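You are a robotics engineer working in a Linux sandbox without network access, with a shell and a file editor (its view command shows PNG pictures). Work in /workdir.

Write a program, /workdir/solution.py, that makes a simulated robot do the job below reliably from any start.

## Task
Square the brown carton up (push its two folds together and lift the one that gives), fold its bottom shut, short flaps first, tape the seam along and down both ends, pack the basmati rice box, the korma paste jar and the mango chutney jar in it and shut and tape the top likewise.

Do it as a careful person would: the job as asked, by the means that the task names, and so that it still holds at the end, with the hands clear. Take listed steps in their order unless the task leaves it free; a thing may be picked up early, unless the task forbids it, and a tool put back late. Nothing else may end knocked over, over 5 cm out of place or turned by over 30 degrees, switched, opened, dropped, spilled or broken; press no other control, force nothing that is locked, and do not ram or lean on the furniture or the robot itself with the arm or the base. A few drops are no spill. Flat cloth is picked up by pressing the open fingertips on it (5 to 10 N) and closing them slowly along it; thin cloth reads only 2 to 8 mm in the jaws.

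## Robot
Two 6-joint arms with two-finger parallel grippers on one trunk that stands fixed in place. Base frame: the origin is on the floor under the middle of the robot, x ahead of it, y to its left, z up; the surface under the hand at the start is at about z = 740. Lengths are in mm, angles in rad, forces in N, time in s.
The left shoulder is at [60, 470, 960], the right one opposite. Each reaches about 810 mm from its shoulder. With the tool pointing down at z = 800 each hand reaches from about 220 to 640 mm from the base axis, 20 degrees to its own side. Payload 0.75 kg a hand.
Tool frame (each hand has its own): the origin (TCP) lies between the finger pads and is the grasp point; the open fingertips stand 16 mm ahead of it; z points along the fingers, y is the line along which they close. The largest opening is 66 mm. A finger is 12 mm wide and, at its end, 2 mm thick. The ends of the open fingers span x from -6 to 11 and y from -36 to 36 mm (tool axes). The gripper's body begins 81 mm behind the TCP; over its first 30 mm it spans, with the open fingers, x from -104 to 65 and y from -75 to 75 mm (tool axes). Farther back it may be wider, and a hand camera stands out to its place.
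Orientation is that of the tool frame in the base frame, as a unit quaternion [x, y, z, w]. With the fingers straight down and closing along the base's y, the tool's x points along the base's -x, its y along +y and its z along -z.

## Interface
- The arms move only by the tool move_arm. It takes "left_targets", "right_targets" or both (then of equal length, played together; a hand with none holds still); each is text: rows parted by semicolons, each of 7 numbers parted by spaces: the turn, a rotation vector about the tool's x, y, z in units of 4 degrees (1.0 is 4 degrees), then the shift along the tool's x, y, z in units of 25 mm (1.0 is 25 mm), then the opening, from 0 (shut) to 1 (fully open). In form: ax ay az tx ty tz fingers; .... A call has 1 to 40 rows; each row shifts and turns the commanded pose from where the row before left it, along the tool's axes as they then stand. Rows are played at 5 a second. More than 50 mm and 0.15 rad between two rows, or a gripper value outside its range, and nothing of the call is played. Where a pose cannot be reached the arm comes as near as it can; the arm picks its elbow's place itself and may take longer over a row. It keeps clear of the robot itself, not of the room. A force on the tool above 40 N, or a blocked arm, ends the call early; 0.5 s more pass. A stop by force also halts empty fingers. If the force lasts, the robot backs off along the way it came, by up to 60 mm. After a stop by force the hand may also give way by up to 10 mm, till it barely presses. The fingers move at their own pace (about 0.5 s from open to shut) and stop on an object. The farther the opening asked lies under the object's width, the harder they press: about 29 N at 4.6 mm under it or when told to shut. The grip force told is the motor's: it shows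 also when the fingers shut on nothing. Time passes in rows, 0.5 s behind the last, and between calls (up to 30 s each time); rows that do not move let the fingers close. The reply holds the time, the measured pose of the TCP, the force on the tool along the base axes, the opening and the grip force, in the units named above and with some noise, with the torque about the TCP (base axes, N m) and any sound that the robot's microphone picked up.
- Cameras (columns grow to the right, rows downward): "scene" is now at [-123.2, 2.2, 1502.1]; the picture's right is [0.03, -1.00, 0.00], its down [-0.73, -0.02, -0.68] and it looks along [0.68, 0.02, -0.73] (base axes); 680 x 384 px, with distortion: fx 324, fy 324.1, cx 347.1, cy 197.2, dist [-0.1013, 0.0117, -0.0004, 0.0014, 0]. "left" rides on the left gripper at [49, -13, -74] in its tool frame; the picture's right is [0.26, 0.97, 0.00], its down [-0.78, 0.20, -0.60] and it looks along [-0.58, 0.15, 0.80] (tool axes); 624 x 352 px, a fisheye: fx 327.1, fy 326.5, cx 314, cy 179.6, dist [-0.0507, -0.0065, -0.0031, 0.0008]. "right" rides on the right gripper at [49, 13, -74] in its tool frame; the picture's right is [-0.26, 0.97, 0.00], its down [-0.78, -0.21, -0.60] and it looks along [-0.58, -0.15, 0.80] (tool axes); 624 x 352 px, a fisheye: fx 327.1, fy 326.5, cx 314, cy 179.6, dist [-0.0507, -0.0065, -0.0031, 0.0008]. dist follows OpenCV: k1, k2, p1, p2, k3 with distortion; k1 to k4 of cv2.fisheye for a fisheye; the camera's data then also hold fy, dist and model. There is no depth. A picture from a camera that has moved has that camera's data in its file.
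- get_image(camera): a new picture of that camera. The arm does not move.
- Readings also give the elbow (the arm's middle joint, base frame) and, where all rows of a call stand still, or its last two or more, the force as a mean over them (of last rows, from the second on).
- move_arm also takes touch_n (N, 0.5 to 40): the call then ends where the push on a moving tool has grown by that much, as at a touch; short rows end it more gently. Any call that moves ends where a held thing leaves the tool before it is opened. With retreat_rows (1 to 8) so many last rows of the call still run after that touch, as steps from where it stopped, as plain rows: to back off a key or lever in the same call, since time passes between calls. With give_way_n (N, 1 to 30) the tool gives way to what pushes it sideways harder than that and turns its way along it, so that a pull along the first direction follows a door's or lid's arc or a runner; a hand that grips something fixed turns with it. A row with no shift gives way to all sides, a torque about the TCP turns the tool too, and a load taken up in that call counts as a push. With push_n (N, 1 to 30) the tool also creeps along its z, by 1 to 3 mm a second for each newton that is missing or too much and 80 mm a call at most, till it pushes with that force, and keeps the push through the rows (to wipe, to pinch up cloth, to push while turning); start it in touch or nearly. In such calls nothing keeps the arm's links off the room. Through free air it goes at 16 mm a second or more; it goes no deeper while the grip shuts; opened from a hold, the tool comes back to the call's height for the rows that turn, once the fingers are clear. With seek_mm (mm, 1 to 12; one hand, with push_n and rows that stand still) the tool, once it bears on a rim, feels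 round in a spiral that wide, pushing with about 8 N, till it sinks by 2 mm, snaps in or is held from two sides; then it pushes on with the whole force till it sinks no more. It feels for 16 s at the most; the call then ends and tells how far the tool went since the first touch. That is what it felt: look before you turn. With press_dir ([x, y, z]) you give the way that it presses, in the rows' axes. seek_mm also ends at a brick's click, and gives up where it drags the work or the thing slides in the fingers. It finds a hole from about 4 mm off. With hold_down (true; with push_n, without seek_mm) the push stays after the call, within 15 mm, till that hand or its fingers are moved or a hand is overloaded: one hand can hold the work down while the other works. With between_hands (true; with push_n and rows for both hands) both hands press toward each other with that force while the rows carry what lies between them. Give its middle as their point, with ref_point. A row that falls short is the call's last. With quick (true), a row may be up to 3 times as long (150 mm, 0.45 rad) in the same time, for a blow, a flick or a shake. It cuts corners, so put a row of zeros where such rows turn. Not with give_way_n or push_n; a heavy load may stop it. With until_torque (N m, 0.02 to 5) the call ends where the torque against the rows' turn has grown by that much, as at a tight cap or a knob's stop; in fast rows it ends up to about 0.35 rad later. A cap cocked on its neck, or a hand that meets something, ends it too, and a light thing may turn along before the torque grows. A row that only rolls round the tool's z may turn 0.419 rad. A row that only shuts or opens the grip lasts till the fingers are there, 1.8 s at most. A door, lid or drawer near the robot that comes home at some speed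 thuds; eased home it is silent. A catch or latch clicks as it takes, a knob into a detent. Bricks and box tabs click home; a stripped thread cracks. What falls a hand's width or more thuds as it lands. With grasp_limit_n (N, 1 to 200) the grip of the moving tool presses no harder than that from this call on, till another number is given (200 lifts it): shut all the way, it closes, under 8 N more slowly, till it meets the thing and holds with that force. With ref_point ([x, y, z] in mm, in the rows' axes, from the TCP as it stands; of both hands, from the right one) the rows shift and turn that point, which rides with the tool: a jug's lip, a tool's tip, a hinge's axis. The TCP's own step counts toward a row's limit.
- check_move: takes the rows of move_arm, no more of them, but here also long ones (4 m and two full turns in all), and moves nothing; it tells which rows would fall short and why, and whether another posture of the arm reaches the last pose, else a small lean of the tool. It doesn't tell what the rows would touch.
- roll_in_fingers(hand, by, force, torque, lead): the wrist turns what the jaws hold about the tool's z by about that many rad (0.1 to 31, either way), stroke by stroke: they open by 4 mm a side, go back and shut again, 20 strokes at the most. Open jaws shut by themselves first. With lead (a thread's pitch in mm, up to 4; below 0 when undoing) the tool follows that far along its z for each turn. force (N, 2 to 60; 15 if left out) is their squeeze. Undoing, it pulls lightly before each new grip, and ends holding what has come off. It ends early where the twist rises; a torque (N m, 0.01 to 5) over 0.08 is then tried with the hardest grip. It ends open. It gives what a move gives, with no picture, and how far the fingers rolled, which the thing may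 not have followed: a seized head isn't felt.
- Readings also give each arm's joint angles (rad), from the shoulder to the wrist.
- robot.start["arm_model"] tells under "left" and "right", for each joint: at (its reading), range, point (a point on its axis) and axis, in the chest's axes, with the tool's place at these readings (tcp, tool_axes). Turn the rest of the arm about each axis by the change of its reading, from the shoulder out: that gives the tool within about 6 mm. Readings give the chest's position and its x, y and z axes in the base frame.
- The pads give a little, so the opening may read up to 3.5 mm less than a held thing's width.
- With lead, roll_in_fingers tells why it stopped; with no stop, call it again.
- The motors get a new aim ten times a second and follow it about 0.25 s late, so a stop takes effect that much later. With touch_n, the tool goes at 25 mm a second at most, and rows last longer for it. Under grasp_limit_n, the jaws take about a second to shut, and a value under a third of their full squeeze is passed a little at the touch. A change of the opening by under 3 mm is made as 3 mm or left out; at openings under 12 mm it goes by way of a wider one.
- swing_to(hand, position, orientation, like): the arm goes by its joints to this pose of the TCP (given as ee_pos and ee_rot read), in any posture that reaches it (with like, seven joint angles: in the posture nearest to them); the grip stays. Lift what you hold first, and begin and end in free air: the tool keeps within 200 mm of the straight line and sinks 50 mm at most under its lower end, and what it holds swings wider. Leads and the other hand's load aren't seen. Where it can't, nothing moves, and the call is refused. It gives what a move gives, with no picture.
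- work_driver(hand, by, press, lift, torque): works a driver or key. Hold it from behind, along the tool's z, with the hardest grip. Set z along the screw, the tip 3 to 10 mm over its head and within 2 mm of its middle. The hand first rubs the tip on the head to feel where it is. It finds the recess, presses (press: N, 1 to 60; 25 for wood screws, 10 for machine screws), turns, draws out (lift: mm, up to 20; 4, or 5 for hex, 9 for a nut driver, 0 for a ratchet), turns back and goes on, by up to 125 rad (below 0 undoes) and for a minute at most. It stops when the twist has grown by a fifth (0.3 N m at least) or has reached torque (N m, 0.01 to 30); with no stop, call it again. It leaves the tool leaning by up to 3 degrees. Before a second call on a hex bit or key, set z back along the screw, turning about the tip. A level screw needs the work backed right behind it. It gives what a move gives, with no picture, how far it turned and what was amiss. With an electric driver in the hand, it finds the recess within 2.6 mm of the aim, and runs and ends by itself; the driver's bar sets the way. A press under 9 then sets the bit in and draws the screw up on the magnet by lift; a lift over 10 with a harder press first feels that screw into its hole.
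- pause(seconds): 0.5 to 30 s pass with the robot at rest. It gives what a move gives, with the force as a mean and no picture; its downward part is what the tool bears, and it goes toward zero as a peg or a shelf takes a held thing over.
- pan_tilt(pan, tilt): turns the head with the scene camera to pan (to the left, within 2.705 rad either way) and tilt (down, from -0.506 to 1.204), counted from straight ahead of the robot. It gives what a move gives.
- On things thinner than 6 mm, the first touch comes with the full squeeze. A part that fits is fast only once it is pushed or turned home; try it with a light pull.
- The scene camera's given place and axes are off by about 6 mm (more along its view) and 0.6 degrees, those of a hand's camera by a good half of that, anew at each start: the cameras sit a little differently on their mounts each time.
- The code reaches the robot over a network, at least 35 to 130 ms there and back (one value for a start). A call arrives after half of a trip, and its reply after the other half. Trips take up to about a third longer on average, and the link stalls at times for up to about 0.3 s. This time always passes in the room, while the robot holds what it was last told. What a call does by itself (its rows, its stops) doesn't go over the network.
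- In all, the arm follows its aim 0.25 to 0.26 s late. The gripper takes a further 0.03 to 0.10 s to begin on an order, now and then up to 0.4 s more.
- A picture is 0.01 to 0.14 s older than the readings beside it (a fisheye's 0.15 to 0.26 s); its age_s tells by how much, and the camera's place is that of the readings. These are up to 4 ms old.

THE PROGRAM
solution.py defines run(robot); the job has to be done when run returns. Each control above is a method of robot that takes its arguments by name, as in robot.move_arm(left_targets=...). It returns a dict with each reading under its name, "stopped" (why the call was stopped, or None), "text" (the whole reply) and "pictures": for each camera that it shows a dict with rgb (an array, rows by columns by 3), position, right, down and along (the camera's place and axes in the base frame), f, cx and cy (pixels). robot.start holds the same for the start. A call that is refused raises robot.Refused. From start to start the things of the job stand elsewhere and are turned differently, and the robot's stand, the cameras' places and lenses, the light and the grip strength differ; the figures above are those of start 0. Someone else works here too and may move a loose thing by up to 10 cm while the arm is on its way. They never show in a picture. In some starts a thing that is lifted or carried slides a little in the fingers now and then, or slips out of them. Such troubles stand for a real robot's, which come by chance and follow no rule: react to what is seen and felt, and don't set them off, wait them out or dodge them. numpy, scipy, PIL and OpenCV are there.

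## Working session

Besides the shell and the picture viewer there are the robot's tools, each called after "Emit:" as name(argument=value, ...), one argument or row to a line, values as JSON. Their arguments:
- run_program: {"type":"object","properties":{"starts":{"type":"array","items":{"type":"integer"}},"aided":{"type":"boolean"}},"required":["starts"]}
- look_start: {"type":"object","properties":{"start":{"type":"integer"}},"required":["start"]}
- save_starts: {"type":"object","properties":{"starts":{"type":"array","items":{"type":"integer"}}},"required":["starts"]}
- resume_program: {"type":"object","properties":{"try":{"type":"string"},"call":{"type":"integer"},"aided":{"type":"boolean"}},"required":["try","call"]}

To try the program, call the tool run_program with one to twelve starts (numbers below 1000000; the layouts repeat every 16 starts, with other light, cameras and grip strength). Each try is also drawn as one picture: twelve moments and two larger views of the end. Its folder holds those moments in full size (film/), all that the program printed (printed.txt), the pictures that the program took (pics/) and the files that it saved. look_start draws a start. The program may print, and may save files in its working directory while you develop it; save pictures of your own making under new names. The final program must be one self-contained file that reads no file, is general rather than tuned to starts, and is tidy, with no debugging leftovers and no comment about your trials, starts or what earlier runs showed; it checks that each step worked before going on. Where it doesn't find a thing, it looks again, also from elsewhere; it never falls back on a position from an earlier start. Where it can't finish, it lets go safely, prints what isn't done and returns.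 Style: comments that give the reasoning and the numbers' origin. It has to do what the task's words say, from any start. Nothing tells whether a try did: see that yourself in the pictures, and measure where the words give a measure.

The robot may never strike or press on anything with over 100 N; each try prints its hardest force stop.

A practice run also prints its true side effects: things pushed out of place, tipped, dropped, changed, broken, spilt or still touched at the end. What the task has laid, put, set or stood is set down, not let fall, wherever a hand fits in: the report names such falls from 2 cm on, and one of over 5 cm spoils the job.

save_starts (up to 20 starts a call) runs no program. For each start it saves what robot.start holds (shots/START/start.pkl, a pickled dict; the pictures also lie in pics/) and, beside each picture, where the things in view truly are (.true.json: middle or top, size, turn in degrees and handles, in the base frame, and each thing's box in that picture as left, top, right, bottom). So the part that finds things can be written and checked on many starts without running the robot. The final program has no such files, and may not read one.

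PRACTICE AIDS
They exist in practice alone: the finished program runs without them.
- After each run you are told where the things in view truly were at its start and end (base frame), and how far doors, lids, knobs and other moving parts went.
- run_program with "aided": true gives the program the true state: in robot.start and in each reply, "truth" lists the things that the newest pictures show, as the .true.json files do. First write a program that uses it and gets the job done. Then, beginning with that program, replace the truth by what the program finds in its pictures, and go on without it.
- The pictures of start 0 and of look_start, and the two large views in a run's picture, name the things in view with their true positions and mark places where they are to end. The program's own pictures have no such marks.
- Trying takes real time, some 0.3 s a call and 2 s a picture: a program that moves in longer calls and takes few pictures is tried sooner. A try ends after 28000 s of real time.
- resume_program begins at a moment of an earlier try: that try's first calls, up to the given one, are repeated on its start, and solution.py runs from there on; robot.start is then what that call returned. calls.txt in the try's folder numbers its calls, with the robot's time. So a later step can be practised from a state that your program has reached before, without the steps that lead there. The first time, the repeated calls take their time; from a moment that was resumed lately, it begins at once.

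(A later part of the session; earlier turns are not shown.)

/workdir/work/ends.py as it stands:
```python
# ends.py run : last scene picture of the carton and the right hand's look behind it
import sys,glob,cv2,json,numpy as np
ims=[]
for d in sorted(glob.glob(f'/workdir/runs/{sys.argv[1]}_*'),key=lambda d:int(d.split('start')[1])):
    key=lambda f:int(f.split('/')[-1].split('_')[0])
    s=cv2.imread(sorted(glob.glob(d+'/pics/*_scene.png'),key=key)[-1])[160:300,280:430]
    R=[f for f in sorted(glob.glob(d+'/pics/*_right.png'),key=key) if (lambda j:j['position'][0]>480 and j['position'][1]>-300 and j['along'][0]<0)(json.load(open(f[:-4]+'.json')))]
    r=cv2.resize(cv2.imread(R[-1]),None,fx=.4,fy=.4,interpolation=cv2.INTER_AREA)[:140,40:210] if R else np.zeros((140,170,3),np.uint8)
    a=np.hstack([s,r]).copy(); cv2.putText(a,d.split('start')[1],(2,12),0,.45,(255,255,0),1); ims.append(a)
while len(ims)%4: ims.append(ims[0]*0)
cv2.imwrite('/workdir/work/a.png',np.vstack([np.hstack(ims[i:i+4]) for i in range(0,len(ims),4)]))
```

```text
truly, at the end (base frame, mm): brown carton middle [391.0, 9.0, 792.0], turned -32.0 degrees; wooden bead middle [430.0, 468.0, 752.0], turned 90.0 degrees; wooden bead middle [430.0, 406.0, 752.0], turned 90.0 degrees; wooden bead middle [430.0, 530.0, 752.0], turned 90.0 degrees; wooden bead middle [492.0, 437.0, 752.0], turned 90.0 degrees; wooden bead middle [492.0, 499.0, 752.0], turned 90.0 degrees; gold star middle [495.0, 345.0, 777.0], turned -90.0 degrees; red tape gun middle [504.0, -504.0, 769.0], turned 20.0 degrees; white candle middle [582.0, 463.0, 773.0], turned 90.0 degrees; red candle middle [582.0, 508.0, 773.0], turned 90.0 degrees; white candle middle [582.0, 418.0, 773.0], turned 90.0 degrees; red candle middle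 [582.0, 373.0, 773.0], turned 90.0 degrees; red candle middle [627.0, 463.0, 773.0], turned 90.0 degrees; candle holder middle [605.0, 440.0, 748.0], turned -90.0 degrees; red candle middle [627.0, 508.0, 773.0], turned 90.0 degrees; white candle middle [627.0, 418.0, 773.0], turned 90.0 degrees
truly, parts that move: brown carton back bottom flap turns from 90 (shut) to 0 (open) degrees: 0 at the start, -3.4 to 90.3 on the way, 90 at the end; brown carton front bottom flap turns from 90 (shut) to 0 (open) degrees: 0 at the start, -1.5 to 90.3 on the way, 90 at the end; brown carton back wall turns from 90 (shut) to 0 (open) degrees: 178 at the start, 45 to 178 on the way, 92.6 at the end; brown carton left bottom flap turns from 90 (shut) to 0 (open) degrees: 0 at the start, 0 to 149.5 on the way, 89.9 at the end; brown carton left wall turns from 90 (shut) to 0 (open) degrees: 2 at the start, 2 to 135 on the way, 87.4 at the end; brown carton back top flap turns from 90 (shut) to 0 (open) degrees: 0 at the start, -80.3 to 90.4 on the way, 90.2 at the end; brown carton front top flap turns from 90 (shut) to 0 (open) degrees: 0 at the start, -72.1 to 90.3 on the way, 90.3 at the end; brown carton left top flap turns from 90 (shut) to 0 (open) degrees: 0 at the start, -75.2 to 110.8 on the way, 90 at the end
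pack: the rice box is not under the hand

start 262: the program ran to its end; ended at 1022 s after 458 calls; force stops 0; side effects: none; picture: runs/191_start262/film.png
truly, at the start (base frame, mm): brown carton middle [445.0, -205.0, 742.0], turned -90.0 degrees; basmati rice box middle [490.0, -28.0, 773.0], turned -100.0 degrees; brown carton inside top [400.0, -205.0, 818.0], turned -90.0 degrees; korma paste jar middle [604.0, 99.0, 773.0], turned 142.0 degrees; mango chutney jar middle [493.0, 167.0, 773.0], turned 62.0 degrees; lid middle [493.0, 167.0, 802.0], turned 62.0 degrees; brown carton left bottom flap middle [360.0, -170.0, 748.0], turned to 0.0 degrees (shut 90.0, open 0.0); brown carton front bottom flap middle [356.0, -205.0, 742.0], turned to 0.0 degrees (shut 90.0, open 0.0); gold star middle [445.0, 245.0, 777.0], turned -90.0 degrees; brown carton left wall middle [445.0, -170.0, 748.0], turned to 2.0 degrees (shut 90.0, open 0.0); brown carton back bottom flap middle [356.0, -355.0, 751.0], turned to 0.0 degrees (shut 90.0, open 0.0); wooden bead middle [380.0, 306.0, 752.0], turned 90.0 degrees; brown carton back wall middle [445.0, -355.0, 751.0], turned to 178.0 degrees (shut 90.0, open 0.0); brown carton left top flap middle [530.0, -170.0, 748.0], turned to 0.0 degrees (shut 90.0, open 0.0); lid middle [604.0, 99.0, 802.0], turned 142.0 degrees; brown carton front top flap middle [534.0, -205.0, 742.0], turned to 0.0 degrees (shut 90.0, open 0.0)
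truly, at the end (base frame, mm): brown carton middle [389.0, 15.0, 792.0], turned -31.0 degrees; wooden bead middle [380.0, 430.0, 752.0], turned 90.0 degrees; wooden bead middle [380.0, 368.0, 752.0], turned 90.0 degrees; wooden bead middle [442.0, 399.0, 752.0], turned 90.0 degrees; wooden bead middle [380.0, 306.0, 752.0], turned 90.0 degrees; wooden bead middle [442.0, 337.0, 752.0], turned 90.0 degrees; red tape gun middle [455.0, -624.0, 769.0], turned 16.0 degrees; red candle middle [532.0, 408.0, 773.0], turned 90.0 degrees; red tree stand middle [485.0, 610.0, 855.0], turned -90.0 degrees; white candle middle [532.0, 363.0, 773.0], turned 90.0 degrees; gold star middle [445.0, 245.0, 777.0], turned -90.0 degrees; white candle middle [532.0, 318.0, 773.0], turned 90.0 degrees; red candle middle [577.0, 408.0, 773.0], turned 90.0 degrees; red candle middle [577.0, 363.0, 773.0], turned 90.0 degrees; red candle middle [532.0, 273.0, 773.0], turned 90.0 degrees; candle holder middle [555.0, 340.0, 748.0], turned -90.0 degrees
truly, parts that move: brown carton left bottom flap turns from 90 (shut) to 0 (open) degrees: 0 at the start, 0 to 151.3 on the way, 90.1 at the end; brown carton front bottom flap turns from 90 (shut) to 0 (open) degrees: 0 at the start, -0.4 to 90.6 on the way, 90 at the end; brown carton left wall turns from 90 (shut) to 0 (open) degrees: 2 at the start, 2 to 135 on the way, 88.9 at the end; brown carton back bottom flap turns from 90 (shut) to 0 (open) degrees: 0 at the start, -2.6 to 90.6 on the way, 90 at the end; brown carton back wall turns from 90 (shut) to 0 (open) degrees: 178 at the start, 45 to 178 on the way, 91.1 at the end; brown carton left top flap turns from 90 (shut) to 0 (open) degrees: 0 at the start, -74.2 to 110.7 on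 the way, 90 at the end; brown carton front top flap turns from 90 (shut) to 0 (open) degrees: 0 at the start, -77.1 to 90.4 on the way, 90.3 at the end; brown carton back top flap turns from 90 (shut) to 0 (open) degrees: 0 at the start, -75.9 to 90.6 on the way, 90.2 at the end

start 263: the program ran to its end; ended at 1094 s after 514 calls; force stops 0; side effects: none; picture: runs/191_start263/film.png
truly, at the start (base frame, mm): brown carton middle [395.0, -205.0, 742.0], turned -90.0 degrees; basmati rice box middle [560.0, 41.0, 773.0], turned 42.0 degrees; brown carton inside top [350.0, -205.0, 818.0], turned -90.0 degrees; korma paste jar middle [353.0, 42.0, 773.0], turned 1.0 degrees; mango chutney jar middle [447.0, 156.0, 773.0], turned -149.0 degrees; lid middle [353.0, 42.0, 802.0], turned 1.0 degrees; brown carton left bottom flap middle [310.0, -170.0, 748.0], turned to 0.0 degrees (shut 90.0, open 0.0); brown carton front bottom flap middle [306.0, -205.0, 742.0], turned to 0.0 degrees (shut 90.0, open 0.0); brown carton left wall middle [395.0, -170.0, 748.0], turned to 2.0 degrees (shut 90.0, open 0.0); brown carton back bottom flap middle [306.0, -355.0, 751.0], turned to 0.0 degrees (shut 90.0, open 0.0); brown carton back wall middle [395.0, -355.0, 751.0], turned to 178.0 degrees (shut 90.0, open 0.0); brown carton left top flap middle [480.0, -170.0, 748.0], turned to 0.0 degrees (shut 90.0, open 0.0); brown carton front top flap middle [484.0, -205.0, 742.0], turned to 0.0 degrees (shut 90.0, open 0.0); brown carton back top flap middle [484.0, -355.0, 751.0], turned to 0.0 degrees (shut 90.0, open 0.0); lid middle [447.0, 156.0, 802.0], turned -149.0 degrees; gold star middle [395.0, 245.0, 777.0], turned -90.0 degrees
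truly, at the end (base frame, mm): brown carton middle [388.0, 15.0, 792.0], turned -32.0 degrees; wooden bead middle [330.0, 430.0, 752.0], turned 90.0 degrees; wooden bead middle [330.0, 368.0, 752.0], turned 90.0 degrees; wooden bead middle [392.0, 399.0, 752.0], turned 90.0 degrees; wooden bead middle [392.0, 337.0, 752.0], turned 90.0 degrees; red candle middle [482.0, 408.0, 773.0], turned 90.0 degrees; wooden bead middle [330.0, 306.0, 752.0], turned 90.0 degrees; red tape gun middle [409.0, -624.0, 769.0], turned 14.0 degrees; red tree stand middle [435.0, 610.0, 855.0], turned -90.0 degrees; white candle middle [482.0, 363.0, 773.0], turned 90.0 degrees; red candle middle [527.0, 408.0, 773.0], turned 90.0 degrees; white candle middle [482.0, 318.0, 773.0], turned 90.0 degrees; gold star middle [395.0, 245.0, 777.0], turned -90.0 degrees; red candle middle [527.0, 363.0, 773.0], turned 90.0 degrees; red candle middle [482.0, 273.0, 773.0], turned 90.0 degrees; candle holder middle [505.0, 340.0, 748.0], turned -90.0 degrees
truly, parts that move: brown carton left bottom flap turns from 90 (shut) to 0 (open) degrees: 0 at the start, 0 to 151.4 on the way, 89.7 at the end; brown carton front bottom flap turns from 90 (shut) to 0 (open) degrees: 0 at the start, 0 to 90.5 on the way, 90 at the end; brown carton left wall turns from 90 (shut) to 0 (open) degrees: 2 at the start, 2 to 135 on the way, 87.5 at the end; brown carton back bottom flap turns from 90 (shut) to 0 (open) degrees: 0 at the start, -2.7 to 90.5 on the way, 90 at the end; brown carton back wall turns from 90 (shut) to 0 (open) degrees: 178 at the start, 45 to 178 on the way, 92.5 at the end; brown carton left top flap turns from 90 (shut) to 0 (open) degrees: 0 at the start, -73.2 to 110.1 on the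 way, 90 at the end; brown carton front top flap turns from 90 (shut) to 0 (open) degrees: 0 at the start, -78.2 to 90.3 on the way, 90.3 at the end; brown carton back top flap turns from 90 (shut) to 0 (open) degrees: 0 at the start, -78.1 to 90.4 on the way, 90.2 at the end
```

```bash
cd /workdir && python3 work/ends.py 191 && cp work/a.png work/b.png && python3 work/mid.py 191
```

```text
(no output)
```

View /workdir/work/b.png

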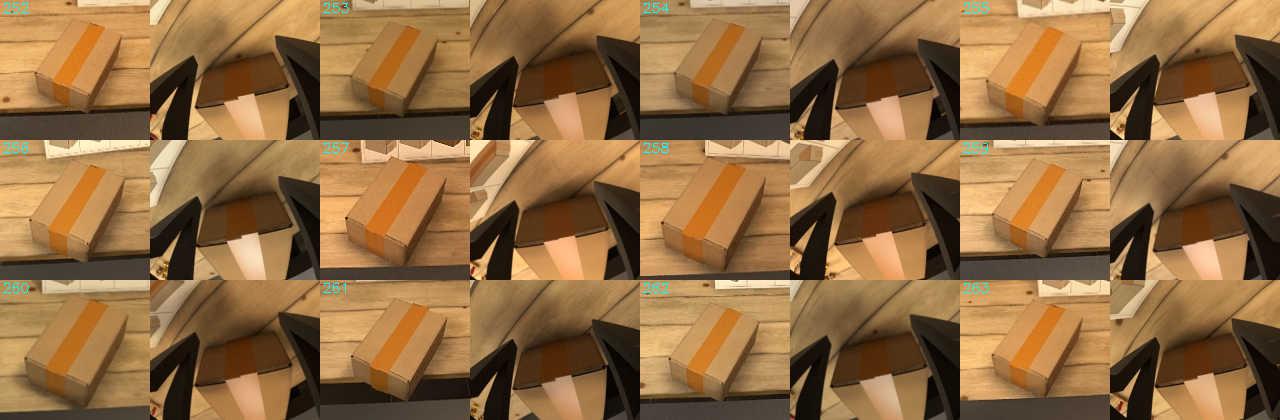

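View /workdir/work/a.png

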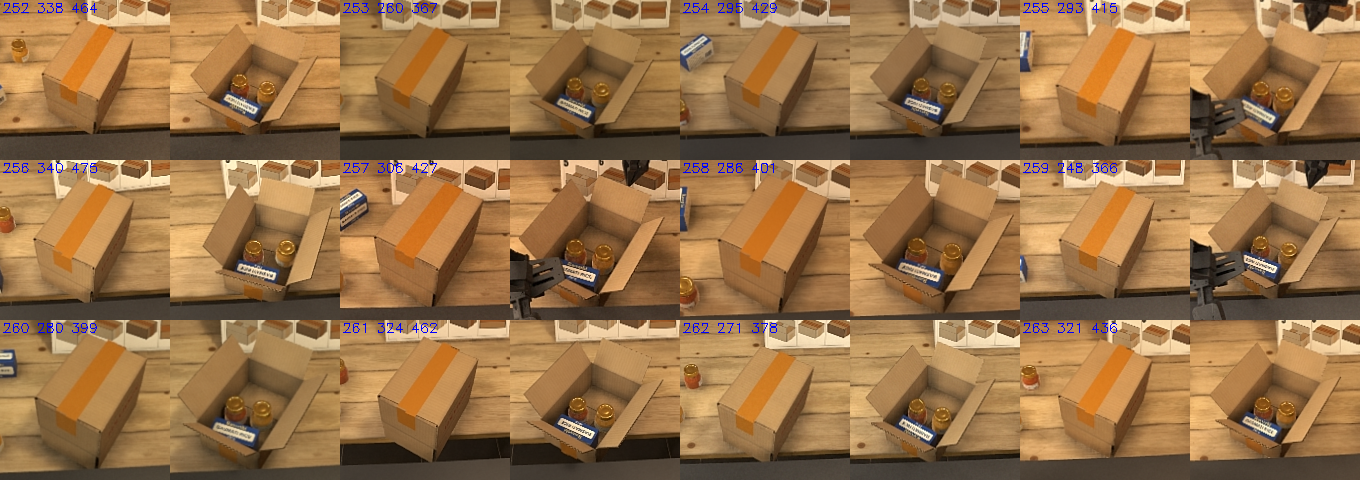

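```bash
cd /workdir && python3 - <<'EOF'
import glob,cv2,numpy as np
key=lambda f:int(f.split('/')[-1].split('_')[0])
rows=[]
for s in (256,261):
    F=sorted(glob.glob(f'runs/191_start{s}/pics/*.png'),key=key); c=''.join(f.split('_')[-1][0] for f in F)
    i=c.index('lssslll'); print(s,[key(f) for f in F[i-1:i+3]])
    rows+= [cv2.imread(F[k])[110:330,100:420] for k in (i-1,i+2)]
cv2.imwrite('work/a.png',np.hstack(rows))
EOF
cmp solution.py runs/191_start263/solution.py && echo same; grep -n "open(\|pickle\|truth\|print(\|import " solution.py; grep -n -i "trial\|run [0-9]\|start [0-9]\|debug\|todo\b" solution.py; awk 'length>130' solution.py | wc -l; python3 -m pyflakes solution.py 2>&1 | head; python3 - <<'EOF'
import ast,re
s=open('/workdir/solution.py').read(); t=ast.parse(s)
names=[n.name for n in ast.walk(t) if isinstance(n,(ast.FunctionDef,ast.ClassDef))]+[x.id for n in t.body if isinstance(n,ast.Assign) for x in ast.walk(n.targets[0]) if isinstance(x,ast.Name)]
print('unused:',[n for n in set(names) if len(re.findall(r'\b'+n+r'\b',s))<2])
EOF
tail -12 solution.py
```

```text
256 [383, 386, 391, 392]
261 [368, 371, 376, 377]
same
5:from collections import Counter, namedtuple
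6:from contextlib import suppress
7:from itertools import product
9:import cv2
10:import numpy as np
11:from scipy import ndimage, spatial
12:from scipy.spatial.transform import Rotation
1377:                print(f"{name}: {setback}")
2332:        print(f"Stopped: {reason}. Not done: {', '.join(job.to_do())}.")
2
python3.13: No module named pyflakes
unused: []
        arms.glide({hand: [pose(place, *stage) for stage in down]}, step=8, rest=1)
        arms.let_go({hand: 0.6})
        arms.leave([hand], TABLE + 220)


def run(robot):
    job = Job(robot)
    try:
        job.work()
    except Exception as reason:     # whatever it is, the hands must not be left holding anything
        job.stand_back()
        print(f"Stopped: {reason}. Not done: {', '.join(job.to_do())}.")
```

View /workdir/work/a.png

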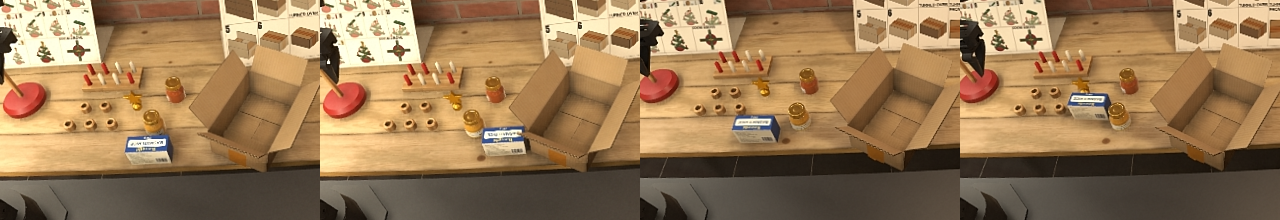

